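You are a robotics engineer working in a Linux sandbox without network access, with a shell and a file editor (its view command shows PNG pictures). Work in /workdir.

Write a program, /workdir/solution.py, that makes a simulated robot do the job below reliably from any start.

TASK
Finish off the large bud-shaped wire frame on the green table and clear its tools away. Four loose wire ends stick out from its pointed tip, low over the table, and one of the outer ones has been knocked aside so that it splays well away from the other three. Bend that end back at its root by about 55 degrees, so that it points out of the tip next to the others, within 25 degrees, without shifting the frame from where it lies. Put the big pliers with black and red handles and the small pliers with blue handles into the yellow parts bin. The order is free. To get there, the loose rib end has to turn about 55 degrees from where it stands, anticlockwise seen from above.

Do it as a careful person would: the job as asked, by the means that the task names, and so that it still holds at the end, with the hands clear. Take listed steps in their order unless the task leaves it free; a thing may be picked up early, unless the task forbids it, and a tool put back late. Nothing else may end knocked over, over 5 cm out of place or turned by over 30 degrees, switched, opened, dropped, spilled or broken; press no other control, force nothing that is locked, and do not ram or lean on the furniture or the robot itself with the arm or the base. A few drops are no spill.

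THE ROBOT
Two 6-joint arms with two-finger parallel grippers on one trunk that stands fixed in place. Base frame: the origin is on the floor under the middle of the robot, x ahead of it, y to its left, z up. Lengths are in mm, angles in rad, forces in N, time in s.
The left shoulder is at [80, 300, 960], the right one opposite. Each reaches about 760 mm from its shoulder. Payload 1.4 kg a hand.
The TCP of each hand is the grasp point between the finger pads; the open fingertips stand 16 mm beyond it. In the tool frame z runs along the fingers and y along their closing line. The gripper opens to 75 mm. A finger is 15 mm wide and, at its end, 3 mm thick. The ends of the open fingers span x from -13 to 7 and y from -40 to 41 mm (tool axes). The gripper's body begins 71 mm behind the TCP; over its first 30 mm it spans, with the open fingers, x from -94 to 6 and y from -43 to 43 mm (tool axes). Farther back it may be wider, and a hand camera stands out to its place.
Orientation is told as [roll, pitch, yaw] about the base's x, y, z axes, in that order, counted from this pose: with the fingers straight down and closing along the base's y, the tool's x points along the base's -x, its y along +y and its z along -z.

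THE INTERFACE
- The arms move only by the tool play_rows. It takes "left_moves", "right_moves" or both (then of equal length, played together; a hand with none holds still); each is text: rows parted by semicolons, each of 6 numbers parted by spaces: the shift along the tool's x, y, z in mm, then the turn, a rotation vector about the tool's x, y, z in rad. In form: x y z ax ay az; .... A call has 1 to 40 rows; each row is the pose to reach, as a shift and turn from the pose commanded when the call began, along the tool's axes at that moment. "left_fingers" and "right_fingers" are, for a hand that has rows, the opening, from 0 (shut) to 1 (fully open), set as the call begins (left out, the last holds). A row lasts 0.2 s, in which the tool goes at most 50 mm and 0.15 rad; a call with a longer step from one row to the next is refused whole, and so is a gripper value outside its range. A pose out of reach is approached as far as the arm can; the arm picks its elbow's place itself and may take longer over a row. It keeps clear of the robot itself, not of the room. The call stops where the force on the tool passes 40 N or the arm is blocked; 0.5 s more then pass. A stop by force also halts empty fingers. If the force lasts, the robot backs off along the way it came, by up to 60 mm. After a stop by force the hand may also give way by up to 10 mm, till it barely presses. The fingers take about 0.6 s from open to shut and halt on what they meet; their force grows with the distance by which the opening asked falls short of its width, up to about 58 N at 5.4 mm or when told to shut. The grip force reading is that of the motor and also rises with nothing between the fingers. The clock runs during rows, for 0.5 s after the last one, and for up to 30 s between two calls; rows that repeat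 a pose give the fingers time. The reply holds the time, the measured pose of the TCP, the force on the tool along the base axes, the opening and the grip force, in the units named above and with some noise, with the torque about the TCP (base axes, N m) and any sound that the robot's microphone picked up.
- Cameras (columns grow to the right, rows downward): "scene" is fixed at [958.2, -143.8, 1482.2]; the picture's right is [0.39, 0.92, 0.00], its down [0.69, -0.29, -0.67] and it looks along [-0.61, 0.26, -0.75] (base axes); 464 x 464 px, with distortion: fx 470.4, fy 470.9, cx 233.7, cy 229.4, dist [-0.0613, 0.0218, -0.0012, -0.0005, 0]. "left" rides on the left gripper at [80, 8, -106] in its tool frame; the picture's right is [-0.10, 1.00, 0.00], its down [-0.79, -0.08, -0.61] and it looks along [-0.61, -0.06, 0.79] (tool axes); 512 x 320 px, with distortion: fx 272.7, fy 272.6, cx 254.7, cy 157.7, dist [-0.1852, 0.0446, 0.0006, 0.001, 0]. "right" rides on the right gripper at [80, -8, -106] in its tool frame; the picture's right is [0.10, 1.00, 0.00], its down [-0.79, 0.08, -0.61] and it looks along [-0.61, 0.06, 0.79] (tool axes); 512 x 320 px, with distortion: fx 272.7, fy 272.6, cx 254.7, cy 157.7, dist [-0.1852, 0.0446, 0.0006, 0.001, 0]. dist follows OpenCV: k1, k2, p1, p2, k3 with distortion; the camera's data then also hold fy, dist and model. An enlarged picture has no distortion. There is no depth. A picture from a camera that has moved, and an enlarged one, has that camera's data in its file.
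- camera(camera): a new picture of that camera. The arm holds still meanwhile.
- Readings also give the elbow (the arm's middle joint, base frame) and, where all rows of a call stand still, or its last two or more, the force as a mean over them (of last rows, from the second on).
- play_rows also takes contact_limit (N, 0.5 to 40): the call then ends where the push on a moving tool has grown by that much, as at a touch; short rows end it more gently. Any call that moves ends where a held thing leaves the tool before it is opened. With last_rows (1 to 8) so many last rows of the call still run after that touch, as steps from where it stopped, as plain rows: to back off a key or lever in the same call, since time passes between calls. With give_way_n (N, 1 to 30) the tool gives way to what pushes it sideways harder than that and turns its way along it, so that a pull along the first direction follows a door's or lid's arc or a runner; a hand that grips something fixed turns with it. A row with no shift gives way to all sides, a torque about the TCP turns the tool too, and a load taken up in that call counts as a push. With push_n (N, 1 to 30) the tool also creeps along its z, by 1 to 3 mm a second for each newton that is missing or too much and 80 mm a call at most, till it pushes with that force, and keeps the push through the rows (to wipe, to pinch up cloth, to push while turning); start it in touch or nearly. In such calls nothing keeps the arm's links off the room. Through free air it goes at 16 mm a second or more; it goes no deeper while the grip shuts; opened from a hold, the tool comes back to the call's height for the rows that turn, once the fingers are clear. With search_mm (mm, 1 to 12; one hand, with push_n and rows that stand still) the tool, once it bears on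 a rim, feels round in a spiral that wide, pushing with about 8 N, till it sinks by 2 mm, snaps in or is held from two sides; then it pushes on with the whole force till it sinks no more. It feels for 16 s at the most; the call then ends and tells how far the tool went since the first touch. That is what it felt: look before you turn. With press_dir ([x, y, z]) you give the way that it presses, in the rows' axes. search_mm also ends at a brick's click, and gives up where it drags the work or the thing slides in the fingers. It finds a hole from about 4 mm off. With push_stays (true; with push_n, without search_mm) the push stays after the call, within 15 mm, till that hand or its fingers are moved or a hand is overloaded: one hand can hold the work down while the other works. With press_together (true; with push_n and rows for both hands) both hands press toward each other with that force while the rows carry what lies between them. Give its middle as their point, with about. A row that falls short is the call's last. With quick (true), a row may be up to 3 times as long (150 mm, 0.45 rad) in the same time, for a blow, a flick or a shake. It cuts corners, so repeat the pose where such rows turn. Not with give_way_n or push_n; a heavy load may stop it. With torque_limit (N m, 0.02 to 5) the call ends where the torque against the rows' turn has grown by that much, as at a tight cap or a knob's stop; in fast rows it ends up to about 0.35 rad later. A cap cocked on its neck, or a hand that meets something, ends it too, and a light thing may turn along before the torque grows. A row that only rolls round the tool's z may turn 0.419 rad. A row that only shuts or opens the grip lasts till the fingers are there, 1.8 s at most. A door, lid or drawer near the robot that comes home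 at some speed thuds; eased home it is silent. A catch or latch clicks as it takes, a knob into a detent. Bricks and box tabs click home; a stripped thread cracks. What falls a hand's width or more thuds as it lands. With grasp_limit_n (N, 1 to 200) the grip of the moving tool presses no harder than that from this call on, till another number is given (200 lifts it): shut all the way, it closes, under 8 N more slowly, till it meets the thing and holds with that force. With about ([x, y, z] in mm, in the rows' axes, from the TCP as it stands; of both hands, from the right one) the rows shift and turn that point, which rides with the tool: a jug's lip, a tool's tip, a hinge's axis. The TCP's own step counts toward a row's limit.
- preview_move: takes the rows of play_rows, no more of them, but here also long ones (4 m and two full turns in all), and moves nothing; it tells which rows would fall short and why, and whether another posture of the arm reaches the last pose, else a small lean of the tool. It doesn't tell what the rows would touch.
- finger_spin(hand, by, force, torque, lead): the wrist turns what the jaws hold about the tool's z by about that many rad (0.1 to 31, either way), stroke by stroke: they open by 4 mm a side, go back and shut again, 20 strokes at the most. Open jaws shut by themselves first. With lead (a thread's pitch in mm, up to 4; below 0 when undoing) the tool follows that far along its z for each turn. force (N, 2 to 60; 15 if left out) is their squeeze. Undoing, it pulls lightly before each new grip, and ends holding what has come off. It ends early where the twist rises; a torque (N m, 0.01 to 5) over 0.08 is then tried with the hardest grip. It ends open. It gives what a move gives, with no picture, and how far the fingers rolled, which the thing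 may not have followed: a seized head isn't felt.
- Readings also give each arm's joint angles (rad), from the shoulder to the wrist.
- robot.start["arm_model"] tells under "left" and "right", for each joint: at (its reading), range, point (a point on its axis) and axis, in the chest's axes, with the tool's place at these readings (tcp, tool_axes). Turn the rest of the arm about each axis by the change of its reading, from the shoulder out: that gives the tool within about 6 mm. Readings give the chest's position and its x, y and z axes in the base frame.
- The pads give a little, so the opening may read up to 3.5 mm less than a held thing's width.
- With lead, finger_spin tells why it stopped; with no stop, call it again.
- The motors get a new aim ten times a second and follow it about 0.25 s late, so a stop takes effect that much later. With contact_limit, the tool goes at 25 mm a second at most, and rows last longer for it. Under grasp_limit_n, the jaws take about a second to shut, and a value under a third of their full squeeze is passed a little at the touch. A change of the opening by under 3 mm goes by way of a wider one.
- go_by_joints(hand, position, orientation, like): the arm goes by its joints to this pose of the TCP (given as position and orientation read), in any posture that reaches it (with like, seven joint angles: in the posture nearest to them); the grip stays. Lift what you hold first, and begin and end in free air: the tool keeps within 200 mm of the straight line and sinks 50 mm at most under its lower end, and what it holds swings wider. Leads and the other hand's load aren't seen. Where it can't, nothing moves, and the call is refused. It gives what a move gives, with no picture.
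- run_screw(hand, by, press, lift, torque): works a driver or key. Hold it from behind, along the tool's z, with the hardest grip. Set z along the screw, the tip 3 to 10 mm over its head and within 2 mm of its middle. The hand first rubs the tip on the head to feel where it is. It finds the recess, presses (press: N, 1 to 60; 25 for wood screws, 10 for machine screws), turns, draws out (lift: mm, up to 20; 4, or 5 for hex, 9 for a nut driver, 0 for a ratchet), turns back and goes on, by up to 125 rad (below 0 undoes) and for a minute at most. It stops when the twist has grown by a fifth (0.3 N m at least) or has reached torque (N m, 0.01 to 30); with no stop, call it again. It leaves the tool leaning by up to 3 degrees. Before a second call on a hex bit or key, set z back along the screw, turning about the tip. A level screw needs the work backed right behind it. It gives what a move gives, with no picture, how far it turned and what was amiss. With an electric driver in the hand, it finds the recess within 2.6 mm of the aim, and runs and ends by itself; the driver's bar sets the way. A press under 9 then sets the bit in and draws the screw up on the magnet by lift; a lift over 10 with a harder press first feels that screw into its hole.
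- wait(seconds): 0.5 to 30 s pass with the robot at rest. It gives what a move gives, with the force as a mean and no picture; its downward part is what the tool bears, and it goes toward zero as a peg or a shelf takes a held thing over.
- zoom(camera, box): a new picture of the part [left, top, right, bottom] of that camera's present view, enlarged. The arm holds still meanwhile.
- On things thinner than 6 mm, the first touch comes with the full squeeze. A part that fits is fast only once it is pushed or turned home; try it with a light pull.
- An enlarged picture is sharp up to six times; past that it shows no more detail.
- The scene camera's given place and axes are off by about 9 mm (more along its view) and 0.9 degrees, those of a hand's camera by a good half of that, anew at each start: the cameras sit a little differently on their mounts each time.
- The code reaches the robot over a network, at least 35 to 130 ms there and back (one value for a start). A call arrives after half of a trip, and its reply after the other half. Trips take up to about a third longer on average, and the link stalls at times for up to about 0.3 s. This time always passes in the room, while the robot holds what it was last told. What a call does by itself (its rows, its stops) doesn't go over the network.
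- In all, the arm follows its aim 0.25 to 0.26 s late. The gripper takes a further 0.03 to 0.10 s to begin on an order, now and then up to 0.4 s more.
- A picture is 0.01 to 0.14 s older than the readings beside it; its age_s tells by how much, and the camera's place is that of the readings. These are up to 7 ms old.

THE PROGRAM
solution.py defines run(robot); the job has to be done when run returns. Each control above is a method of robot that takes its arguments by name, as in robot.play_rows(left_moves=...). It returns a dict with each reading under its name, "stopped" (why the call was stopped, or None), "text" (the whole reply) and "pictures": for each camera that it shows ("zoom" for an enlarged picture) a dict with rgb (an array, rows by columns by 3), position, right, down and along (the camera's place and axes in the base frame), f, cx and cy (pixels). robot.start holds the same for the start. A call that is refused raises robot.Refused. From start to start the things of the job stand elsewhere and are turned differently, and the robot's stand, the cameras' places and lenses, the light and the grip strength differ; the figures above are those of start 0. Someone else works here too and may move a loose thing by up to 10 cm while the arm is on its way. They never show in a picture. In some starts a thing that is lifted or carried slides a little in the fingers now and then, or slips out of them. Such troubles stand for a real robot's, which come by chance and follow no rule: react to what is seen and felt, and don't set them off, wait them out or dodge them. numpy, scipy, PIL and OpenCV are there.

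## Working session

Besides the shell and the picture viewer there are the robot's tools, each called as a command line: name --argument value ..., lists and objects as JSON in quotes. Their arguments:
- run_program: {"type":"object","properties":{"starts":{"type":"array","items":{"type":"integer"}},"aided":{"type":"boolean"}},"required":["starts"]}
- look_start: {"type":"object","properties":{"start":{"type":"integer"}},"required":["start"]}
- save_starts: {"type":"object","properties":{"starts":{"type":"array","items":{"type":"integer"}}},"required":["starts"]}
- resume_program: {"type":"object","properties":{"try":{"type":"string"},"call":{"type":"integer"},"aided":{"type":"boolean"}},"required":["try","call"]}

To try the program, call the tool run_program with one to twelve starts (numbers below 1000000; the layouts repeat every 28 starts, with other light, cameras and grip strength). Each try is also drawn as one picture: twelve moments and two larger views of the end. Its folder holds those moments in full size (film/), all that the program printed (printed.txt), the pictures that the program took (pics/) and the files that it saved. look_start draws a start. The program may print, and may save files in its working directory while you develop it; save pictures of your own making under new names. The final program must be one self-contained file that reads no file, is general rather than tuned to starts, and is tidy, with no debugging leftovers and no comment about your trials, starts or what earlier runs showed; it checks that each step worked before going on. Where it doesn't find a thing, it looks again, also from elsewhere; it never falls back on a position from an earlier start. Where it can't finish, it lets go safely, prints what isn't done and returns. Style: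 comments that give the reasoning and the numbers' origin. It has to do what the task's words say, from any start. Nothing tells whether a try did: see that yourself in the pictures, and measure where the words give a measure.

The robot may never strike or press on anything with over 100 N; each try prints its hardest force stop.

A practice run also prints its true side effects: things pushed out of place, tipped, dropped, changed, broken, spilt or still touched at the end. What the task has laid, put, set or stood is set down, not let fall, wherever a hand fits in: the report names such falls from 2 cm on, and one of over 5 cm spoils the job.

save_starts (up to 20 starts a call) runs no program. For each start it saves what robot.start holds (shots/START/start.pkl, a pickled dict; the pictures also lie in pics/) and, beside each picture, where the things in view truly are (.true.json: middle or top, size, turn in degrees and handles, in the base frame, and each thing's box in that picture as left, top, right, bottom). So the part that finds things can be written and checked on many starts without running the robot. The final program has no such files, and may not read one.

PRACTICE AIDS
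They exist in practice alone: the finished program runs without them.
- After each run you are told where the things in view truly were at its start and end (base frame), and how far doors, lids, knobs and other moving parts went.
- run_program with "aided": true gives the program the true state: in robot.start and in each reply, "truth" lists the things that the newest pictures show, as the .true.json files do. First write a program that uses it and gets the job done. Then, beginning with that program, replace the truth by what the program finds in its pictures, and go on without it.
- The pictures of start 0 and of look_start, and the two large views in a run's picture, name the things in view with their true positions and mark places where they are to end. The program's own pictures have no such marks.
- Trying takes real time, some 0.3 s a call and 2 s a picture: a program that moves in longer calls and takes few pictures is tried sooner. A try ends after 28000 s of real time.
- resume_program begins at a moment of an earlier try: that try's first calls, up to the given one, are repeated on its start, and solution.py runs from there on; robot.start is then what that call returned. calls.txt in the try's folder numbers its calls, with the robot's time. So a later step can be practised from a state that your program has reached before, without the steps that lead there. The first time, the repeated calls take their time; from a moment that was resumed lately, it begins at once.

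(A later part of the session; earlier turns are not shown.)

```bash
cd /workdir/dev; cat src/b_model.py src/d_arm.py src/e_room.py src/f_move.py
```

```text
RIBS = """
-206,6,185 -197,-30,162 -187,-44,150 -178,-60,141 -173,-69,131 -168,-74,124 -163,-78,118
-153,-86,111 -136,-97,102 -119,-104,93 -64,-127,57; -67,-99,31 -81,-89,33 -106,-65,37 -131,-42,43
-153,-18,51 -183,17,65 -191,31,72 -198,62,83 -201,72,90 -205,88,106; -13,-138,26 -57,-117,40
-105,-86,55 -126,-70,62 -159,-39,74 -167,-29,80 -181,-13,92 -193,3,101 -198,19,109 -206,54,129;
-184,23,68 -172,43,50 -158,62,34 -148,73,25 -131,87,13 -115,95,3; -106,121,6 -121,120,14
-150,121,37 -161,120,48 -169,116,56 -181,105,66 -190,90,74 -200,58,94 -206,40,116; -10,-131,20
-34,-103,19 -64,-72,14 -92,-37,13 -118,-6,17 -126,5,20 -148,43,25 -157,63,30 -161,73,33 -170,98,48
-172,118,60; -156,84,207 -129,84,208 -100,86,212 -62,84,211 -31,84,214 -15,81,212 4,77,212
29,74,216 49,73,215 66,70,213 101,70,209 124,65,206 143,62,202; -174,-105,181 -172,-108,179
-164,-113,170 -147,-121,151 -126,-134,128 -110,-142,114 -96,-144,103 -40,-151,64 -13,-154,42;
53,180,0 53,139,2 52,105,1; -190,119,96 -181,121,101 -161,127,121 -144,132,133 -134,135,139
-122,138,143; -126,143,137 -149,137,118 -162,134,105 -175,130,88; -92,149,140 -80,150,139
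-60,150,141 -48,146,143 -19,141,153 1,136,158 22,131,157 44,129,159 58,130,158 82,130,154
96,129,153 102,128,153 130,122,150 169,110,148; -126,116,173 -108,115,176 -82,117,183 -68,116,184
-40,111,183 -14,112,186 -2,112,185 26,110,179 56,112,178 78,111,175 99,109,173 121,108,172
153,101,166; -53,121,176 -60,112,185 -72,95,197 -78,80,214 -83,65,225 -94,40,239; -17,-185,150
-6,-187,150 28,-190,143 41,-190,142 57,-186,136 68,-180,129 80,-172,123; -108,139,149 -88,138,152
-72,137,159 -56,133,165 -42,129,168 -25,125,170 3,125,169 32,120,169 46,118,170 76,112,174;
-97,107,1 -99,119,5 -103,128,10 -108,140,18 -111,159,27 -111,165,32; -160,-87,125 -155,-98,132
-146,-118,142 -134,-135,151 -125,-145,159; 90,-129,48 115,-116,60 151,-96,71 168,-82,87 177,-74,92
184,-65,100; -148,72,222 -111,68,222 -81,68,227 -44,67,226 -20,66,227 -3,66,225 19,64,223 61,62,224
78,59,222 121,48,222 138,44,217; 45,-154,34 74,-151,51 98,-146,64 146,-128,96 158,-123,106;
-125,-80,70 -107,-124,99 -94,-145,114 -87,-152,118 -78,-159,120 -56,-170,123 -47,-173,126;
-146,99,191 -116,98,197 -101,96,197 -90,95,199 -64,92,208 -49,91,209 -14,85,205 8,88,204 55,89,195
90,92,194 106,90,190 125,85,190 138,80,192 155,70,193; -141,152,62 -137,153,64 -122,159,73
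-104,166,88 -92,168,101 -80,166,115; -170,-98,233 -156,-116,213 -140,-136,181 -128,-144,166
-119,-148,157 -98,-149,136 -75,-153,112 -52,-155,90; -192,-17,224 -177,10,226 -167,26,227
-156,47,229; -191,115,103 -182,113,116 -162,115,143 -146,117,162 -139,116,169; -48,149,141
-18,151,139 0,151,139 68,143,137 110,138,134; -118,27,8 -123,27,13 -142,21,26 -151,13,37 -159,4,45
-161,-7,53 -161,-28,66 -160,-48,82 -161,-52,87; -74,132,2 -62,138,1 -39,146,2 -20,150,2 -2,152,2
80,144,2 103,140,2; -169,-43,248 -171,-25,243 -168,-5,238 -159,14,236 -143,42,236; 88,-142,54
83,-137,45 81,-133,40 81,-129,37 84,-117,28; -30,-185,190 1,-189,203 11,-190,205 28,-191,204
50,-191,197 72,-186,188 91,-177,179 109,-167,164 128,-157,141; -31,-168,94 -47,-158,82 -53,-153,78
-57,-145,75; 75,180,17 78,180,20 90,177,42 100,171,64 107,168,79 114,162,92; -30,168,117
-14,165,121 0,166,121 14,166,120 43,164,113 65,161,117 96,155,116 110,153,117 118,151,118;
-165,136,67 -121,163,43 -112,169,36; -61,-80,17 -63,-87,22 -65,-97,28 -63,-116,44; 54,159,114
56,149,127 70,130,150 71,122,158 70,115,170; -100,-110,273 -98,-124,263 -94,-141,251 -91,-151,240
-87,-162,224 -77,-171,202 -64,-178,180 -52,-181,159 -44,-179,141; 47,-141,23 61,-130,26 72,-121,26;
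-32,136,152 -31,129,163 -32,111,183 -33,100,193 -36,77,210 -37,69,219 -41,60,227 -51,46,238;
-36,-183,192 -47,-169,228 -47,-165,239 -47,-157,252 -49,-153,257 -58,-130,277 -59,-121,284;
-14,-170,78 -12,-169,76 -4,-168,58 1,-167,52; 45,-180,101 51,-177,97 68,-164,78 82,-154,68
88,-147,63; -7,-175,104 -13,-180,124 -20,-184,144 -29,-185,170; 160,137,104 161,140,100 156,147,83
145,156,55 138,163,38; -114,51,234 -104,49,235 -79,45,241 -52,45,243 -33,42,241 -20,42,241
-3,42,243 12,43,243 24,42,240 41,38,237 75,37,238 101,30,234 116,27,234; 29,174,97 64,170,99
115,162,98 134,156,101 144,151,101 154,145,98; 85,-170,136 98,-173,160 104,-172,169 108,-170,179
112,-164,191 115,-149,209 122,-138,225; 97,-103,29 121,-85,35; 38,-162,49 55,-168,76 65,-170,92
74,-169,109; -205,24,133 -206,19,137 -202,-3,158 -199,-23,178 -195,-43,204; 28,174,102 28,167,111
28,162,115 28,156,122 26,145,134 27,133,152 25,124,166 21,113,175 18,101,188 16,92,195; 38,-181,99
40,-184,106 45,-186,125 56,-187,160 60,-188,180 63,-188,192 66,-186,204 69,-182,216 69,-177,227
70,-163,248 67,-150,261 64,-138,270 63,-129,276; 102,70,203 101,56,215 96,35,231 96,25,236
97,20,240; 81,-161,75 101,-159,95 116,-158,115 127,-155,125; 14,84,205 13,81,209 4,59,226 -2,42,237
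-7,25,254; -19,-170,91 -29,-175,108 -38,-177,127; -59,-102,292 -61,-70,287 -63,-37,281; 3,-187,210
4,-187,219 4,-184,229 4,-179,239 4,-173,247 -1,-153,273 -5,-126,288; -44,-164,247 -34,-167,246
-8,-179,233 6,-183,227 24,-185,225 42,-185,224 61,-182,224 75,-176,223 105,-160,213 123,-150,202;
118,93,168 126,81,187 128,67,201 127,51,214 121,27,230; -74,43,243 -66,40,243 -32,31,251 -1,21,254
18,17,256 32,12,260; -21,175,104 13,170,103 43,164,105; 60,79,198 60,66,214 58,53,227 54,39,235
51,19,245 52,9,252; -74,-132,268 -45,-140,274 -8,-146,275; 153,95,170 143,72,189 142,61,198
140,48,212 139,41,218; 118,-58,256 118,-40,255 115,-19,255 111,-6,254 108,3,252; 154,21,221
160,10,220 168,-3,217 179,-23,205 183,-31,203; 159,-61,232 153,-52,234 134,-13,242 126,0,244
118,11,241; 27,-150,273 52,-148,269 65,-144,266 86,-133,263 100,-123,256; 134,-65,246 135,-47,246
133,-33,248 130,-22,250 122,-9,252 110,4,250
"""


# ---------------------------------------------------------------- the arms' build

# Read off robot.start["arm_model"]: a turning base, three joints in the arm's upright plane,
# a joint that leans the hand out of that plane, and a roll.
UPPER_ARM, FOREARM, WRIST_LINK, SHOULDER_OUT, ELBOW_CRANK = 264.0, 252.3, 73.9, 20.0, 0.240
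HUB = np.array([-43.7, 0.0, -166.5])  # where the last two axes meet, in the tool's axes
LOWEST = np.array([-2.58, -1.53, 0.45, -1.53, -1.53, -2.05])  # the elbow stays short of straight
HIGHEST = np.array([3.01, 2.05, 3.05, 1.53, 1.53, 2.05])
OPEN = 75.0


def joints_for(base, T):
    """Joint angles that give the poses T; out of reach, the elbow is straight."""
    R = T[..., :3, :3]
    hub = T[..., :3, 3] + R @ HUB - base
    swing = np.arctan2(hub[..., 1], hub[..., 0])
    local = turn(Z, -swing) @ R
    pitch = np.arctan2(local[..., 0, 2], local[..., 2, 2]) % (2 * np.pi)
    local = turn(Y, -pitch) @ local
    lean = np.arcsin(np.clip(local[..., 1, 2], -1, 1))
    roll = np.arctan2(-local[..., 0, 1], local[..., 0, 0])
    out = np.hypot(hub[..., 0], hub[..., 1]) - SHOULDER_OUT - WRIST_LINK * np.sin(pitch)
    up = hub[..., 2] - WRIST_LINK * np.cos(pitch)
    fold = np.arccos(np.clip((out ** 2 + up ** 2 - UPPER_ARM ** 2 - FOREARM ** 2)
                             / (2 * UPPER_ARM * FOREARM), -1, 1))
    shoulder = np.arctan2(out, up) - np.arctan2(FOREARM * np.sin(fold),
                                                UPPER_ARM + FOREARM * np.cos(fold))
    elbow = fold + ELBOW_CRANK
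    return np.stack([swing, shoulder, elbow, pitch - shoulder - elbow, lean, roll], -1)


def chain(base, q):
    """For joint angles: the tool's pose, a point on each joint's axis, and the axes."""
    swing, shoulder, elbow, wrist, lean, roll = np.moveaxis(q, -1, 0)
    plane = turn(Z, swing)
    out, side = plane[..., 0], plane[..., 1]
    points = [base + 0 * out, base + SHOULDER_OUT * out]
    for length, slope in ((UPPER_ARM, shoulder), (FOREARM, shoulder + elbow - ELBOW_CRANK),
                          (WRIST_LINK, shoulder + elbow + wrist)):
        link = plane @ turn(Y, slope)
        points.append(points[-1] + length * link[..., 2])
    R = link @ turn(X, -lean) @ turn(Z, roll)
    axes = [plane[..., 2], side, side, side, link[..., 0], R[..., 2]]
    return pose(points[-1] - R @ HUB, R), np.stack(points + points[-1:], -2), np.stack(axes, -2)


def joint_room(q):
    """How far the tightest joint is from its limit."""
    return np.minimum(q - LOWEST, HIGHEST - q).min(-1)


def hand_balls():
    """The shut hand as balls in the tool's axes, measured in pictures of it: x, y, z, radius, and
    the share of the opening by which the ball moves along y. A finger is a flat pad that tapers
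    from its root (x -92 to 6, 24 mm thick, at z -45) to its tip."""
    edges = [[(6, 2, 16), (6, 2, -45)], [(-12, 2, 16), (-50, 2, -25), (-92, 2, -45)],
             [(-3, 3, 16), (-8, 12, -15), (-12, 24, -45)], [(6, 24, -50), (-92, 24, -50)],
             [(-25, 14, -25), (-60, 18, -42)]]
    finger = np.vstack([along_line(edge, 11) for edge in edges])
    body = grid(np.linspace(-84, -4, 6), np.linspace(-33, 33, 5), [-68, -82])
    motor, bracket = [(-44, 0, -105), (-44, 0, -130)], grid(np.linspace(-10, 70, 7), [0], [-120])
    parts = [(finger, 1, 0.5), (finger * [1, -1, 1], 1, -0.5), (body, 11, 0), (motor, 33, 0),
             (bracket, 10, 0), (grid([88], [-16, 0, 16], [-116]), 17, 0)]
    return np.array([[*point, radius, share] for points, radius, share in parts
                     for point in points])


HAND = hand_balls()


def arm_balls(base, q):
    """The wrist's motors and the two long links as balls, in the base frame."""
    _, points, axes = chain(base, q)
    shoulder, elbow, wrist, hub = (points[..., k, :] for k in (1, 2, 3, 4))
    balls = [(hub - s * axes[..., 4, :], 36) for s in (0, 25)]
    balls += [(wrist + s * axes[..., 3, :], 38) for s in (-15, 15)] + [((hub + wrist) / 2, 42)]
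    balls += [(wrist + s * (elbow - wrist), 45) for s in (0.2, 0.4, 0.6, 0.8, 1)]
    balls += [((shoulder + elbow) / 2, 50)]
    return np.stack([centre for centre, _ in balls], -2), np.array([r for _, r in balls])


class Misreading:
    """How a hand's true pose differs from the read one, learnt from views of the frame.

    Most of it acts as fixed offsets of the six joints (about 0.035 rad, for the 2 to 6 degrees
    that the hand is off by), of the arm's base (12 mm, as the scene camera placed the frame) and
    of the camera on its mount. The rest changes smoothly with posture. Both are one Gaussian
    process, whose value is the twist from the read pose to the true one."""

    SPREAD = np.array([0.035] * 6 + [12, 12, 5] + [0.008] * 3 + [1.5] * 3)
    REST = np.array([0.007] * 3 + [2.5] * 3)

    def __init__(self, base):
        self.base = base
        self.poses, self.twists, self.noises = np.zeros((0, 4, 4)), np.zeros(0), []

    def levers(self, T):
        _, points, axes = chain(self.base, joints_for(self.base, T))
        J = np.zeros((len(T), 15, 6))
        J[:, :6] = np.concatenate([axes, np.cross(axes, T[:, None, :3, 3] - points)], -1)
        J[:, 6:9, 3:] = np.eye(3)
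        J[:, 9:12, :3] = J[:, 12:, 3:] = np.swapaxes(T[:, :3, :3], 1, 2)
        return (np.swapaxes(J, 1, 2) * self.SPREAD).reshape(-1, 15)

    def covariance(self, A, B):
        apart = (A[:, None, :3] - B[None, :, :3]) / [1, 1, 1, 150]
        alike = np.exp(-(apart ** 2).sum((2, 3)) / 2)
        return self.levers(A) @ self.levers(B).T + np.kron(alike, np.diag(self.REST ** 2))

    def learn(self, read, true, noise):
        self.poses = np.r_[self.poses, read[None]]
        self.twists = np.r_[self.twists, twist_between(read, true)]
        self.noises.append(noise)
        self.inverse = np.linalg.inv(self.covariance(self.poses, self.poses)
                                     + block_diag(*self.noises))

    def twist(self, T):
        if not self.noises:
            return np.zeros(T.shape[:-2] + (6,))
        weights = self.inverse @ self.twists
        twists = self.covariance(T.reshape(-1, 4, 4), self.poses) @ weights
        return twists.reshape(T.shape[:-2] + (6,))

    def doubt(self, T):
        """The covariance of the twist at one pose."""
        left = self.covariance(T[None], T[None])
        if self.noises:
            shared = self.covariance(T[None], self.poses)
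            left = left - shared @ self.inverse @ shared.T
        return left

    def true(self, read):
        return nudged(read, self.twist(read))

    def read(self, true):
        return nudged(true, -self.twist(nudged(true, -self.twist(true))))


# ---------------------------------------------------------------- what is in the way

FIELD_CORNER, FIELD_STEP = np.array([-300.0, -354.0, 0.0]), 6.0
# The bin and the mandrel, measured in pictures: half the width, half the length, the height.
# The bin's front, at -y, is low between two lips, and a ledge runs inside its back.
BIN_SIZE, MANDREL_SIZE = np.array([[72.5, 115.5, 125], [20, 20, 120]])
BIN_MOUTH, BIN_FRONT, BIN_FLOOR = 61.0, 61.0, 4.0
# Boxes are a middle and half sizes. Those of the bin stand for walls 7 mm thick with their ribs.
BIN_WALLS = [((0, 114, 0), (75, 3.5, 125)), ((0, 110, 118), (75, 4, 7)),
             ((0, -114, 0), (75, 3.5, BIN_FRONT)),
             *(((side * 71.5, 0, 0), (3.5, 117.5, 125)) for side in (1, -1)),
             *(((side * 68, -114, 0), (7, 3.5, 125)) for side in (1, -1))]
# The robot's own shelf, and the room on either side of it, which no camera has checked.
KEEP_OUT = [((0, 0, 0), (140, 450, 875)), *(((0, y, 0), (240, 300, 2000)) for y in (780, -780))]


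def inside_of(T, points):
    """Points of the base frame in the axes of T."""
    return (points - T[:3, 3]) @ T[:3, :3]


def placed(T, boxes):
    return [(T @ pose(middle), np.array(half, float)) for middle, half in boxes]


def box_distance(points, boxes):
    """Distance from the nearest of the boxes, negative inside one."""
    columns = np.ascontiguousarray(points.reshape(-1, 3).T, np.float32)
    distance = np.full(columns.shape[1], 1e3, np.float32)
    for T, half in boxes:
        back = np.linalg.inv(T).astype(np.float32)
        beyond = np.abs(back[:3, :3] @ columns + back[:3, 3:]) - np.float32(half)[:, None]
        outside = np.sqrt((np.maximum(beyond, 0) ** 2).sum(0))
        distance = np.minimum(distance, outside + np.minimum(beyond.max(0), 0))
    return distance.reshape(points.shape[:-1])


def frame_field():
    """Distances from the frame's hull and from what sticks out of it, but for the splayed end,
    on a grid 80 mm wider than the frame."""
    faces = ConvexHull(np.vstack([*RIB_LINES, THICK_HOOP])).equations.astype(np.float32)
    ends = cKDTree(wire_points([*NEAT_ENDS, STUB])[0])
    layers = []
    for x in range(101):
        points = FIELD_CORNER + FIELD_STEP * grid([x], range(106), range(65))
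        hull = (points.astype(np.float32) @ faces[:, :3].T + faces[:, 3]).max(1)
        layers.append(np.minimum(hull, ends.query(points)[0] - 1).reshape(106, 65))
    return np.array(layers, np.float32)


class Room:
    """The things on the table, as far as they have been found."""

    def __init__(self):
        self.frame = self.bin = self.mandrel = None
        self.end = np.zeros(3)  # the splayed end's shape; None while it is to be touched
        self.arms, self.pliers = [], []
        self.target = None  # the pliers that are to be touched
        self.floor = TABLE  # hands keep above this
        self.field = frame_field()

    def move_bin(self, found):
        for pliers in self.pliers:
            if pliers.stowed:
                pliers.pose = found @ np.linalg.inv(self.bin) @ pliers.pose
        self.bin = found

    def boxes(self):
        boxes = placed(np.eye(4), KEEP_OUT)
        if self.bin is not None:
            boxes += placed(self.bin, BIN_WALLS)
        if self.mandrel is not None:
            boxes.append((self.mandrel, MANDREL_SIZE))
        if self.end is not None:
            root, *_, tip = carry(self.frame, end_corners(self.end))
            axes = Rotation.align_vectors([tip - root], [X])[0].as_matrix()
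            boxes.append((pose((root + tip) / 2, axes), np.array([38, 2, 2])))
        for pliers in self.pliers:
            if pliers.pose is not None and pliers is not self.target and not pliers.stowed:
                boxes += placed(pliers.pose, pliers.scale * pliers.BOXES)
        return boxes

    def distance(self, points):
        """Distance from all but the table."""
        cells = (inside_of(self.frame, points) - FIELD_CORNER) / FIELD_STEP
        from_frame = ndimage.map_coordinates(self.field, np.moveaxis(cells, -1, 0), order=1,
                                             mode="nearest")
        return np.minimum(from_frame, box_distance(points, self.boxes()))

    def beyond_table(self, points):
        """How far points may lie beyond the table's edge. Between things that stand on a table
        there is table."""
        known = [carry(self.frame, WIRE), carry(self.bin, BIN_SIZE * grid([-1, 1], [-1, 1], [0]))]
        known += [pliers.seen_at for pliers in self.pliers if pliers.seen_at]
        edges = ConvexHull(np.vstack(known)[:, :2]).equations
        return (points[..., :2] @ edges[:, :2].T + edges[:, 2]).max(-1)


# ---------------------------------------------------------------- moving an arm

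JOINT_SWAY = np.array([450, 500, 350, 220, 200, 150])  # mm that the hand moves for 1 rad of each


def steps_between(A, B, step):
    """Poses after A straight up to B, at most step mm apart; 1 rad counts as 400 mm."""
    twist = twist_between(A, B)
    count = int(np.linalg.norm(twist * np.repeat([400, 1], 3)) / step) + 1
    return list(nudged(A, np.linspace(0, twist, count + 1)[1:]))


def joint_line(a, b, step):
    """Joint angles after a up to b, about step mm apart."""
    count = int(np.linalg.norm((b - a) * JOINT_SWAY) / step) + 1
    return np.linspace(a, b, count + 1)[1:]


def joint_way(ends, free):
    """Corners of a free way between two postures, or None. Two trees grow from the ends towards
    random postures till they meet (RRT-Connect); then the way's corners are cut."""
    def advance(a, b):
        line = joint_line(a, b, 12)
        return line[:np.argmin(np.r_[free(line), False])]

    def grow(tree, target):
        branch = min(tree, key=lambda way: dot(*[(way[-1] - target) * JOINT_SWAY] * 2))
        line = advance(branch[-1], target)
        tree += [branch + [q] for q in line[::-4]]
        return branch + list(line[-1:])

    trees, target = ([[ends[0]]], [[ends[1]]]), ends[1]
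    for k in range(500):
        first = grow(trees[k % 2], target)
        second = grow(trees[1 - k % 2], first[-1])
        if np.allclose(first[-1], second[-1]):
            way = second + first[-2::-1] if k % 2 else first + second[-2::-1]
            way = np.vstack([way[0], *(joint_line(a, b, 30) for a, b in zip(way, way[1:]))])
            corners = [0]
            while corners[-1] < len(way) - 1:
                at = corners[-1]
                corners.append(next((far for far in range(len(way) - 1, at + 1, -1)
                                     if free(joint_line(way[at], way[far], 12)).all()), at + 1))
            return way[corners]
        around = trees[1 - k % 2][DICE.integers(len(trees[1 - k % 2]))][-1]
        target = np.clip(around + DICE.normal(0, 110, 6) / JOINT_SWAY, LOWEST, HIGHEST)
    return None


class Arm:
    """One arm with its hand and camera. Poses are true ones unless they are called read."""

    def __init__(self, robot, name, room):
        self.robot, self.name, self.room = robot, name, room
        room.arms.append(self)
        self.side = 1 if name == "left" else -1
        self.base = np.array([60, 300 * self.side, 0]) + np.array(robot.start["chest position"])
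        self.misreading = Misreading(self.base)
        self.reply = robot.start
        self.opening = OPEN
        self.load = np.zeros((0, 5))  # balls like HAND's
        self.in_frame = False  # whether the fingers are among the frame's wires
        self.fingers = np.eye(4)  # the fingers' true place, in the tool axes that the camera has
        self.lead = np.zeros(6)  # by how much each joint's command is ahead of it

    def reading(self, name):
        return np.array(self.reply[f"{self.name}_{name}"], float)

    @property
    def read_pose(self):
        axes = Rotation.from_euler("xyz", self.reading("orientation")).as_matrix()
        return pose(self.reading("position"), axes * [-1, 1, -1])

    @property
    def pose(self):
        return self.true(self.read_pose)

    def true(self, read):
        return self.misreading.true(read) @ self.fingers

    def read(self, true):
        return self.misreading.read(true @ np.linalg.inv(self.fingers))

    def reach(self, T):
        return joint_room(joints_for(self.base, self.read(T)))

    def balls(self, T, opening=None, loaded=True):
        """Centres (base frame) and radii of balls that stand for hand, load and arm."""
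        hand = np.vstack([HAND, self.load]) if loaded else HAND
        spread = np.multiply.outer(self.opening if opening is None else opening, hand[:, 4:] * Y)
        centres, radii = arm_balls(self.base, joints_for(self.base, T))
        return (np.concatenate([carry(T, hand[:, :3] + spread), centres], -2),
                np.r_[hand[:, 3], radii])

    def gaps(self, T, opening):
        """How far each ball is from the room and from the other arm, which is made of a few
        big balls: its own big ones, and 75 mm round its fingers and its camera."""
        centres, radii = self.balls(T, opening)
        gaps = np.minimum(self.room.distance(centres), centres[..., 2] - self.room.floor)
        for other in set(self.room.arms) - {self}:
            hand = carry(other.pose, np.array([(-30, 0, -30), (-45, 0, -100), (55, 0, -110)]))
            links = arm_balls(other.base, joints_for(other.base, other.pose))[0]
            near = cKDTree(np.r_[hand, links]).query(centres, distance_upper_bound=250)[0]
            gaps = np.minimum(gaps, near - 75)
        return gaps - radii, radii

    def clearance(self, T, opening=None):
        return self.gaps(T, opening)[0].min(-1)

    def roominess(self, T, opening=None):
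        """Like clearance, but the fingertips, whose place is best known, may come twice as near."""
        gaps, radii = self.gaps(T, opening)
        return (gaps * np.where(radii < 2, 2, 1)).min(-1)

    def play(self, read_poses, **options):
        """Go through read poses; returns why the arm stopped early, if it did.

        Friction makes a joint trail its command by a fixed angle, so one that turns back stands
        still for twice that. The commands lead by as much. Measured in free air: 3 to 7 mrad,
        and at the shoulder 25 mrad for each metre of reach."""
        q = joints_for(self.base, np.r_[self.read_pose[None], read_poses])
        band = np.array([3, 0, 7, 5, 6, 5]) / 1000
        band[1] = 0.025e-3 * np.linalg.norm((read_poses[-1, :3, 3] - self.base)[:2])
        leads = [self.lead]
        for step in np.diff(q, axis=0):
            leads.append(np.clip(leads[-1] + band * step / 0.002, -band, band))
        commands = list(chain(self.base, q[:1] + leads[0])[0])
        for command in chain(self.base, q + leads)[0][1:]:
            commands += steps_between(commands[-1], command, 45)
        commands = np.array(commands)
        if "opening" in options:
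            self.opening = options.pop("opening")
            options[f"{self.name}_fingers"] = self.opening / OPEN
        # In 20 rows the tool turns by less than a half turn, so rotation vectors stay smooth.
        for first in range(0, len(commands) - 1, 20):
            rows = np.linalg.inv(commands[first]) @ commands[first + 1:first + 21]
            text = "; ".join(" ".join(f"{n:.4f}" for n in row)
                             for row in np.c_[rows[:, :3, 3], rotvec(rows[:, :3, :3])])
            self.reply = self.robot.play_rows(**{f"{self.name}_moves": text}, **options)
            if self.reply["stopped"]:
                self.lead = np.zeros(6)
                return self.reply["stopped"]
        ahead = q[-1] + leads[-1] - joints_for(self.base, self.read_pose)
        self.lead = np.clip(ahead, -band, band)
        return None

    def glide(self, *goals, step=20.0, **options):
        """Straight through the goals, with no regard to the room, and a last row at rest."""
        rows = [self.read_pose]
        for goal in self.read(np.array(goals)):
            rows += steps_between(rows[-1], goal, step)
        return self.play(np.array(rows[1:] + rows[-1:]), **options)

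    def settle(self, goal, within=2.0):
        """Repeat the remaining step till the TCP is there."""
        for _ in range(4):
            if apart(self.pose, goal) < within or self.glide(goal, step=5):
                return

    def lower(self, most):
        """Straight down in short steps till the hand no longer follows. The force reading is too
        rough to tell a touch, but the soft arm presses with only a few newtons for each step that
        it falls short. Returns how far it got, or None if it met nothing."""
        start, first = self.pose, True
        while start[2, 3] - self.pose[2, 3] < most:
            height = self.pose[2, 3]
            stopped = self.glide(pose([*start[:2, 3], height - 7], start[:3, :3]), step=4)
            print("  low %.1f" % (height - self.pose[2, 3]), self.reading("ft_force"), stopped, end="")  # DBG
            if stopped or (height - self.pose[2, 3] < 3 and not first):
                return start[2, 3] - self.pose[2, 3]
            first = False  # that step may have gone into the joints' friction
        return None

    def grip(self, opening, **options):
        return self.play(np.array([self.read_pose] * 3), opening=opening, **options)

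    def way_to(self, goal, margin):
        """A way that keeps the margin, or else most of it; close to its ends it need only be as
        clear as they are. A load stays over the table and not much higher than it must."""
        ends = np.array([self.pose, goal])
        clear = self.clearance(ends)

        def free(q):
            poses = self.true(chain(self.base, q)[0])
            gone = np.linalg.norm(poses[:, None, :3, 3] - ends[:, :3, 3], axis=-1)
            needed = np.minimum(margin, (clear - 0.2 * np.abs(clear) - 2 + 0.12 * gone).min(1))
            good = self.clearance(poses) > needed
            if len(self.load):
                beyond = self.room.beyond_table(np.r_[ends, poses][:, :3, 3])
                good &= beyond[2:] < max(*beyond[:2], 0) + 25
                good &= (poses[:, 2, 3] < max(*ends[:, 2, 3], TABLE + 150) + 70)
                good &= poses[:, 2, 2] < -0.5
            return good

        for margin in margin, 0.6 * margin:
            way = joint_way(joints_for(self.base, self.read(ends)), free)
            if way is not None:
                return way
        raise Trouble(f"the {self.name} arm finds no free way")

    def go(self, goal, margin=30.0, step=20.0, **options):
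        """By a free way, resting at its corners, which the trailing arm would cut otherwise."""
        way = self.way_to(goal, margin)
        q = np.vstack([np.r_[joint_line(a, b, step), [b]] for a, b in zip(way, way[1:])])
        stopped = self.play(chain(self.base, q)[0], **options)
        if stopped:
            raise Trouble(f"the {self.name} arm was stopped on its way: {stopped}")

    def leave_frame(self):
        if self.in_frame:
            self.grip(26)
            self.glide(self.pose @ pose(-80 * Z), step=8)
            self.in_frame = False

    def park(self):
        """Hand down, well above all low things, and swung out of the other arm's way."""
        axes = turn(Z, 0.3 * self.side) @ turn(Y, np.pi)
        goal = pose([370, 400 * self.side, 1000], axes)
        if apart(self.pose, goal) > 30:
            self.go(goal, 35, step=30)
```

```bash
cd /workdir/dev; cat src/g_see.py src/c_frame.py; cat xlib.py x10.py
```

```text
# ---------------------------------------------------------------- looking

def zoomed(robot, name, camera, points, least):
    """An enlarged view round the points, of at least that share of the picture's width."""
    lens = robot.start["pictures"][name]
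    local = inside_of(camera, points)
    flat = local[:, :2] / np.maximum(local[:, 2:], 20)
    squared = np.minimum(dot(flat, flat), 1.5)[:, None]
    k1, k2 = lens["dist"][:2]
    pixels = flat * (1 + k1 * squared + k2 * squared ** 2) * lens["f"] + [lens["cx"], lens["cy"]]
    size = np.array(lens["rgb"].shape[1::-1])
    low, high = np.clip([pixels.min(0), pixels.max(0)], 0, size)
    half = size * np.clip(((high - low) / size).max(), least, 0.98) / 2
    middle = np.clip((low + high) / 2, half, size - half - 1)
    box = [int(n) for n in np.r_[middle - half, middle + half]]
    return View(robot.zoom(camera=name, box=box)["pictures"]["zoom"])


def around(middle, reach):
    return middle + reach * grid([-1, 1], [-1, 1], [0])


def frame_wires(frame):
    return carry(frame, WIRE), WIRE_WAY @ frame[:3, :3].T


def find_frame(robot, wide):
    """The frame's pose, and the correction that puts the scene camera right relative to it."""
    view = View(wide)
    wires = Wires(view, 800)
    contrast = wires.contrast(2.5)
    places = grid(np.arange(450, 900, 6), np.arange(-150, 400, 6), [TABLE])
    for yaws in np.radians([0]), np.radians(np.arange(-40, 41, 4)):
        guesses = []
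        for yaw in yaws:
            points = WIRE[::6] @ turn(Z, yaw).T
            score = sample(contrast, view.project(places[:, None] + points)[0]).mean(1)
            for _ in range(5):
                best = places[score.argmax()]
                score[np.linalg.norm(places - best, axis=1) < 15] = -1
                frame = lying(*best[:2], yaw)
                guesses.append((*wires.align(*frame_wires(frame), view.pose)[:2], frame))
        for _, camera, frame in sorted(guesses, key=lambda guess: -guess[0])[:2]:
            close = zoomed(robot, "scene", view.pose, carry(frame, WIRE), 0.3)
            close_wires = Wires(close, 800)
            lens = np.linalg.inv(view.pose) @ close.pose
            share, camera, _ = close_wires.align(*frame_wires(frame), camera @ lens)
            share, camera, _ = close_wires.align(*frame_wires(frame), camera)
            print("scene share", round(share, 2))  # DBG
            if share > 0.2:
                # The picture fixes the camera relative to the frame. Of the base frame it says
                # nothing, so keep the camera's given place and heading over the table.
                camera = camera @ np.linalg.inv(lens)
                back = pose(0 * Z, turn(Z, twist_between(camera, view.pose)[2]))
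                back[:2, 3] = (view.pose - back @ camera)[:2, 3]
                return back @ frame, back @ camera @ np.linalg.inv(view.pose)
    return None


def register(view, frame, doubt):
    """Lay the frame's model on a view whose pose is in doubt by that twist. Returns the seen
    wires, the camera's true pose and the information on it, or None."""
    points, ways = frame_wires(frame)
    pixels, depth = view.project(points)
    half = np.array(view.rgb.shape[1::-1]) / 2
    near = (depth > 50) & (np.abs(pixels - half) < half + 0.1 * view.f).all(1)
    if near.sum() < 200:
        return None
    points, ways, depth = points[near], ways[near], depth[near]
    distance = np.percentile(depth, 30)
    wires = Wires(view, distance)
    tilt = np.linalg.norm(doubt[:3])
    reach = min(1.5 * tilt + 1.5 * np.linalg.norm(doubt[3:]) / distance, 0.2)
    contrast = wires.contrast(2.5)
    sight = unit(points.mean(0) - view.pose[:3, 3])
    results = [wires.align(points, ways, view.pose)]
    for roll in np.radians([0] if tilt < 0.02 else np.arange(-6, 7, 2)):
        rolled = nudged(view.pose, np.r_[roll * sight, 0, 0, 0])
        for part in points[depth < 1.2 * distance], points[::2]:
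            results.append(wires.align(points, ways, wires.slide(part, rolled, reach, contrast)))
    share, camera, information = wires.align(points, ways, max(results, key=lambda r: r[0])[1])
    print("reg %.2f" % share, np.round(twist_between(view.pose, camera) * ([57] * 3 + [1] * 3)).astype(int).tolist(), end=" ")  # DBG
    return (wires, camera, information) if share > 0.25 else None


def fit_fingers(shots, mount):
    """The shift of the fingers that lays their outline on edges in pictures at several openings,
    and the share of it that does."""
    # Traced in pictures: the pad's far edge, the tip, and the finger's back.
    outline = along_line([(-20, 0, 3.3), (-6, 0, 16.3), (3.6, 0, 16), (4, 2.5, 16), (2.8, 8, -10),
                          (4.6, 10.5, -19)], 2)
    fingers = []
    for view, opening in shots:
        # The root of the brightness makes an edge in the shade count as much as a lit one.
        slopes = np.gradient(np.sqrt(blur(view.rgb, 1.2) + 5), axis=(1, 0))
        for side in 1, -1:
            points = (outline + Y * opening / 2) * [1, side, 1]
            ways = unit(np.gradient(view.project(points, mount)[0], axis=0))
            fingers.append((view, points, ways, slopes))

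    def cost(shifts):
        shares = []
        for view, points, ways, slopes in fingers:
            pixels = view.project(points + shifts[:, None], mount)[0].astype(np.float32)
            du, dv = (cv2.remap(slope, pixels, None, cv2.INTER_LINEAR) for slope in slopes)
            shares.append(np.tanh(np.linalg.norm(du * ways[:, 1:] - dv * ways[:, :1], axis=-1)))
        return -np.mean(shares, (0, 2))
    shift, least = search(cost, [-16] * 3, [16] * 3, 25000, 10)
    return shift, -least


def without_hand(view, mount, opening):
    """Strike out the pixels that show the hand: both fingers, and the slide between their roots."""
    fingers = HAND[HAND[:, 4] != 0]
    pixels = view.project(fingers[:, :3] + opening * fingers[:, 4:] * Y, mount)[0].astype(np.int32)
    hand = np.zeros(view.valid.shape, np.uint8)
    for part in fingers[:, 4] > 0, fingers[:, 4] < 0, fingers[:, 0] < -75:
        cv2.fillConvexPoly(hand, cv2.convexHull(pixels[part]), 1)
    view.valid &= cv2.dilate(hand, disc(9)) == 0
    return view


class Eye:
    """A hand's camera. Each look at the frame also teaches the arm where it truly is."""

    def __init__(self, arm):
        self.arm, self.room = arm, arm.room
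        self.mount = np.linalg.inv(arm.read_pose) @ View(arm.robot.start["pictures"][arm.name]).pose
        self.knows_fingers = False

    @property
    def camera(self):
        return self.arm.misreading.true(self.arm.read_pose) @ self.mount

    def look(self):
        """The colours of the whole picture, placed where the camera truly is."""
        arm = self.arm
        view = View(arm.robot.camera(camera=arm.name)["pictures"][arm.name])
        view.pose = self.camera
        return Colours(without_hand(view, np.linalg.inv(arm.fingers) @ self.mount,
                                    arm.reading("grip_width")))

    def study(self, points, least):
        """The wires round these points and the camera's pose in the frame's axes; None if the
        frame doesn't show. Only an enlarged picture is sharp enough for that."""
        arm, frame = self.arm, self.room.frame
        view = zoomed(arm.robot, arm.name, self.camera, points, least)
        mount = np.linalg.inv(arm.read_pose) @ view.pose
        view.pose = arm.misreading.true(arm.read_pose) @ mount
        doubt = arm.misreading.doubt(arm.read_pose)
        found = register(view, frame, np.sqrt(np.diag(doubt)))
        if not found:
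            return None
        wires, camera, information = found
        # The camera's twist, told about the TCP, with 0.1 degrees and 0.5 mm for the model.
        shift = np.eye(6)
        shift[3:, :3] = np.cross(arm.pose[:3, 3] - camera[:3, 3], np.eye(3))
        noise = (shift @ np.linalg.inv(information + 1e-4 * np.eye(6)) @ shift.T
                 + np.diag(np.repeat([0.002, 0.5], 3) ** 2))
        hand = camera @ np.linalg.inv(mount)
        surprise = twist_between(arm.misreading.true(arm.read_pose), hand)
        print("chi %.0f" % (surprise @ np.linalg.solve(doubt + noise, surprise)), end=" ")  # DBG
        if surprise @ np.linalg.solve(doubt + noise, surprise) > 60:
            return None  # so far from all that is known that the model lies on the wrong wires
        arm.misreading.learn(arm.read_pose, hand, noise)
        return wires, np.linalg.inv(frame) @ camera

    def find_fingers(self):
        """The camera sits some millimetres off its given place; the fingers show by how much."""
        arm, shots = self.arm, []
        for opening in 20, OPEN:
            arm.grip(opening)
            view = zoomed(arm.robot, arm.name, self.mount, grid([-3], [-55, 55], [-10, 35]), 0.3)
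            shots.append((view, arm.reading("grip_width")))
        shift, share = fit_fingers(shots, self.mount)
        print("fingers", shift, round(share, 2))  # DBG
        self.knows_fingers = share > 0.45
        if self.knows_fingers:
            arm.fingers = pose(shift)

    def vantages(self, target, distance, margin, count=5000):
        """Free poses from which the target shows just past the fingertips, the nearest first."""
        arm = self.arm
        swing = np.arctan2(*(target - arm.base)[1::-1])
        axes = (turn(Z, DICE.normal(swing, 0.4, count))
                @ turn(Y, np.pi - DICE.uniform(-0.2, 1.3, count))
                @ turn(X, DICE.normal(0, 0.3, count)) @ turn(Z, DICE.uniform(-1.8, 1.8, count)))
        rays = unit(DICE.uniform([-0.4, -0.35, 1], [0.4, -0.1, 1], (count, 3)))
        seen = carry(self.mount, rays * DICE.uniform(*distance, (count, 1)))
        poses = pose(target - dot(axes, seen[:, None]), axes)
        poses = poses[arm.reach(poses) > 0.1]
        poses = poses[arm.clearance(poses) > margin] if len(poses) else poses
        travel = joints_for(arm.base, poses) - joints_for(arm.base, arm.pose)
        return poses[np.argsort(np.linalg.norm(travel, axis=1))]

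    def stands(self, target, distance, margin, dip, count):
        """Go to one stand after another, and yield there. Each looks down on the target by at
        least dip (rad), and from 0.5 rad aside of all earlier ones."""
        lines = np.zeros((1, 3))
        for _ in range(count):
            poses = self.vantages(target, distance, margin)
            sights = unit(target - (poses @ self.mount)[:, :3, 3])
            good = (sights[:, 2] < -np.sin(dip)) & ((sights @ lines.T).max(1) < np.cos(0.5))
            if good.any():
                lines = np.r_[lines, sights[good][:1]]
                self.arm.go(poses[good][0], margin, step=30)
                yield poses[good][0]

    def calibrate(self):
        """Two studies of the side of the frame that is nearest to this arm; from afar, as the hand
        may be off by some centimetres at first."""
        arm = self.arm
        target = carry(self.room.frame, np.array([-150, 90, 130] if arm.side > 0 else TIP))[0]
        for _ in self.stands(target, (350, 450), 55, 0.55, 6):
            self.study(around(target, 80), 0.55)
            if not self.knows_fingers:
                self.find_fingers()
            if len(arm.misreading.noises) > 1 and self.knows_fingers:
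                return
        if not arm.misreading.noises or not self.knows_fingers:
            raise Trouble(f"the {arm.name} hand's camera can't make out the frame and its fingers")


def wire_points(lines, step=2.5):
    """Points along wires, and the wires' directions there."""
    points = [along_line(line, step) for line in lines]
    return np.vstack(points), np.vstack([unit(np.gradient(p, axis=0)) for p in points])


NEAT_ENDS = [[(7, -166, 39), (6, -188, 38), (1, -225, 34), (1, -263, 30)],
             [(19, -163, 44), (22, -187, 48), (33, -230, 54), (39, -272, 60)],
             [(34, -162, 40), (42, -178, 42), (54, -211, 41), (68, -241, 39)]]
THICK_HOOP = [(-196, 116, 97), (-208, 66, 142), (-201, 5, 199)]
STUB = [(-201, 5, 199), (-219, 5, 185)]
ROOT = np.array([-6.0, -155.0, 36.0])
TIP = ROOT + [-25, -25, 15]  # the middle of the splayed end's way
SPLAYED_END = np.array([ROOT, (-21, -158, 43), (-46, -170, 56), (-72, -176, 68)])
HINGE, DROOP = unit(np.array([[0.45, -0.11, 0.89], [-0.3, 0.92, 0.27]]))
RIB_LINES = [[[float(n) for n in corner.split(",")] for corner in line.split()]
             for line in RIBS.split(";")]
WIRE, WIRE_WAY = wire_points(RIB_LINES + NEAT_ENDS)


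def end_corners(shapes):
    """The splayed end in the frame's axes. A shape is its turn about the root, its droop at
    the first kink and its curl at the second."""
    shapes = np.asarray(shapes, float)
    corners = np.tile(SPLAYED_END, shapes.shape[:-1] + (1, 1))
    for k, axis in (2, HINGE), (1, DROOP), (0, HINGE):
        spin = np.swapaxes(turn(axis, shapes[..., k]), -1, -2)
        corners[..., k:, :] = SPLAYED_END[k] + (corners[..., k:, :] - SPLAYED_END[k]) @ spin
    return corners


class Wires:
    """The thin grey lines that a view shows against the green cloth."""

    def __init__(self, view, distance):
        self.view = view
        width = max(2.0, 2.0 * view.f / distance)  # the wire is about 2 mm thick
        image = blur(view.rgb, max(0.6, width / 4))
        around = disc(int(2 * width + 2) | 1)
        red, blue = ((image[..., k] + 4) / (image[..., 1] + 4) for k in (0, 2))
        # A wire is greyer than the cloth beside it. So is a highlight on a crease, but that
        # only adds white light, whereas a wire also takes green light away.
        grey = (red + blue) / 2
        cloth = cv2.morphologyEx(grey, cv2.MORPH_OPEN, around)
        greyer = (grey - cloth) / np.maximum(1 - cloth, 0.15)
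        light = (image / 255) ** 2.2
        green = np.maximum(light[..., 1] - (light[..., 0] + light[..., 2]) / 2, 0)
        filled = cv2.morphologyEx(green, cv2.MORPH_CLOSE, around)
        hiding = (filled - green) / (filled + 0.002) * np.clip((0.97 - light[..., 1]) / 0.2, 0, 1)
        self.on_cloth = view.valid & (blur(image[..., 1] - image[..., 0], 3) > 12)
        for share in (red, blue):
            self.on_cloth &= cv2.morphologyEx(share, cv2.MORPH_OPEN, around) < 0.88
        self.strength = np.clip(np.minimum(greyer, hiding), 0, 1) * self.on_cloth
        self.trace(max(1.2, width / 3))

    def trace(self, sigma):
        """For every pixel, the nearest point on a wire's middle line and the normal there."""
        level = np.sqrt(self.strength).astype(np.float32)
        smooth, xx, yy, xy = (ndimage.gaussian_filter(level, sigma, order=order)
                              for order in ((0, 0), (0, 2), (2, 0), (1, 1)))
        sharpness = (np.hypot((xx - yy) / 2, xy) - (xx + yy) / 2) * sigma ** 2
        angle = np.arctan2(-2 * xy, yy - xx) / 2
        normal = np.dstack([np.cos(angle), np.sin(angle)])
        pixel = np.dstack(np.indices(level.shape, np.float32)[::-1])
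        ahead, behind = (cv2.remap(smooth, pixel + s * normal, None, cv2.INTER_LINEAR)
                         for s in (1, -1))
        crest = (sharpness > 0.04) & (smooth >= ahead) & (smooth >= behind)
        offset = np.clip((ahead - behind) / (2 * (2 * smooth - ahead - behind) + 1e-6), -0.5, 0.5)
        self.gap, nearest = ndimage.distance_transform_edt(~crest, return_indices=True)
        self.crest = (pixel + offset[..., None] * normal)[tuple(nearest)]
        self.normal = normal[tuple(nearest)]

    def contrast(self, sigma):
        """Positive on wires, and zero on average, so that a thicket scores nothing."""
        level = np.clip(2.5 * self.strength, 0, 1)
        return blur(level, sigma) - blur(level, 3 * sigma + 2)

    def match(self, points, ways, camera, slack):
        """Pair model points with seen wires. A seen wire and the camera span a plane; returns
        which points lie over the cloth, how well each fits (0 to 1, for a slack in mm), the
        planes' normals and the points' distances from them."""
        pixels, depth = self.view.project(points, camera)
        rounded = np.round(pixels).astype(int)
        inside = np.clip(rounded, 0, np.array(self.gap.shape[::-1]) - 1)
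        at = inside[:, 1], inside[:, 0]
        seen = (inside == rounded).all(1) & self.on_cloth[at] & (depth > 30)
        across = self.normal[at]
        level = dot(across, self.view.rays(self.crest[at])[:, :2])
        normal = unit(np.c_[across, -level]) @ camera[:3, :3].T
        miss = dot(points - camera[:3, 3], normal)
        apart = np.maximum(np.abs(miss), (self.gap[at] - 0.7) * depth / self.view.f)
        fit = seen * np.exp(-(apart / slack) ** 2 / 2 - (dot(normal, ways) / 0.15) ** 2 / 2)
        return seen, fit, normal, miss

    def align(self, points, ways, camera):
        """Move the camera till the model lies on the seen wires (iterated closest points).
        Returns the share that fits, the camera, and the information on the camera's twist."""
        # Ten points along a wire count as one measurement, as their errors go together.
        damping = np.diag([0.05 ** -2] * 3 + [12.0 ** -2] * 3)
        for slack in [4] * 4 + [2.5] * 5 + [1.5] * 4 + [1] * 4:
            seen, fit, normal, miss = self.match(points, ways, camera, slack)
            lever = np.c_[np.cross(points - camera[:3, 3], normal), normal]
            information = lever.T @ (lever * fit[:, None]) / 10
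            camera = nudged(camera, np.linalg.solve(information + damping,
                                                    lever.T @ (fit * miss) / 10))
        return fit.sum() / (seen.sum() + 100), camera, information

    def slide(self, points, camera, reach, contrast):
        """The camera, panned by up to reach (rad) to where the points meet most wire."""
        span = int(reach * self.view.f)
        padded = np.pad(contrast, 2 * span)
        pixels = np.round(self.view.project(points, camera)[0]).astype(int) + span
        total = np.zeros((2 * span + 1, 2 * span + 1), np.float32)
        for u, v in pixels[((pixels >= 0) & (pixels + 2 * span < padded.shape[::-1])).all(1)]:
            total += padded[v:v + 2 * span + 1, u:u + 2 * span + 1]
        shift = np.array(np.unravel_index(total.argmax(), total.shape)[::-1]) - span
        middle = np.median(pixels, 0) - span
        pan = np.cross(*unit(self.view.rays([middle + shift, middle])))
        return nudged(camera, np.r_[camera[:3, :3] @ pan, 0, 0, 0])


np.set_printoptions(suppress=True,precision=1,linewidth=200)
def state(robot):
    if 'truth' not in robot.start: return ''
    out={}; T={}
    for t in robot.camera(camera=CAM[0]).get('truth',[]):
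        T[t['name']]=t
        if 'loose' in t['name'] and abs(t['now'])>1.5: out[t['name'][14:]]=(round(55-t['now'],1),*map(int,t['pivot'])) if t['name']=='loose rib end' else t['now']
    for n,k in(('combination pliers',12.5),('small blue pliers',10),('parts bin',0)):
        if n in T and not BEND[0]:
            t=T[n]; a=np.radians(t['yaw']); c=np.array(t['centre'])+k*np.array([-np.sin(a),np.cos(a),0]); out[n[:4]]=(*map(int,c),int(t['yaw']),int(t['tilt']))
    return out
CAM=['left']; BEND=[0]
_play=Arm.play
def _p(self,*a,**o):
    CAM[0]=self.name; return _play(self,*a,**o)
Arm.play=_p
_bend=Job.bend
def _b(self):
    BEND[0]=1; return _bend(self)
Job.bend=_b
# keep the tool's reply short: the log goes to a file
import builtins
_log=open('log.txt','w')
def print(*a,**o):
    builtins.print(*a,**o,file=_log,flush=True)
    if str(a[0]).startswith(('Trouble','NOT')): builtins.print(*a,**o)
STEPS=slice(0,3)
```

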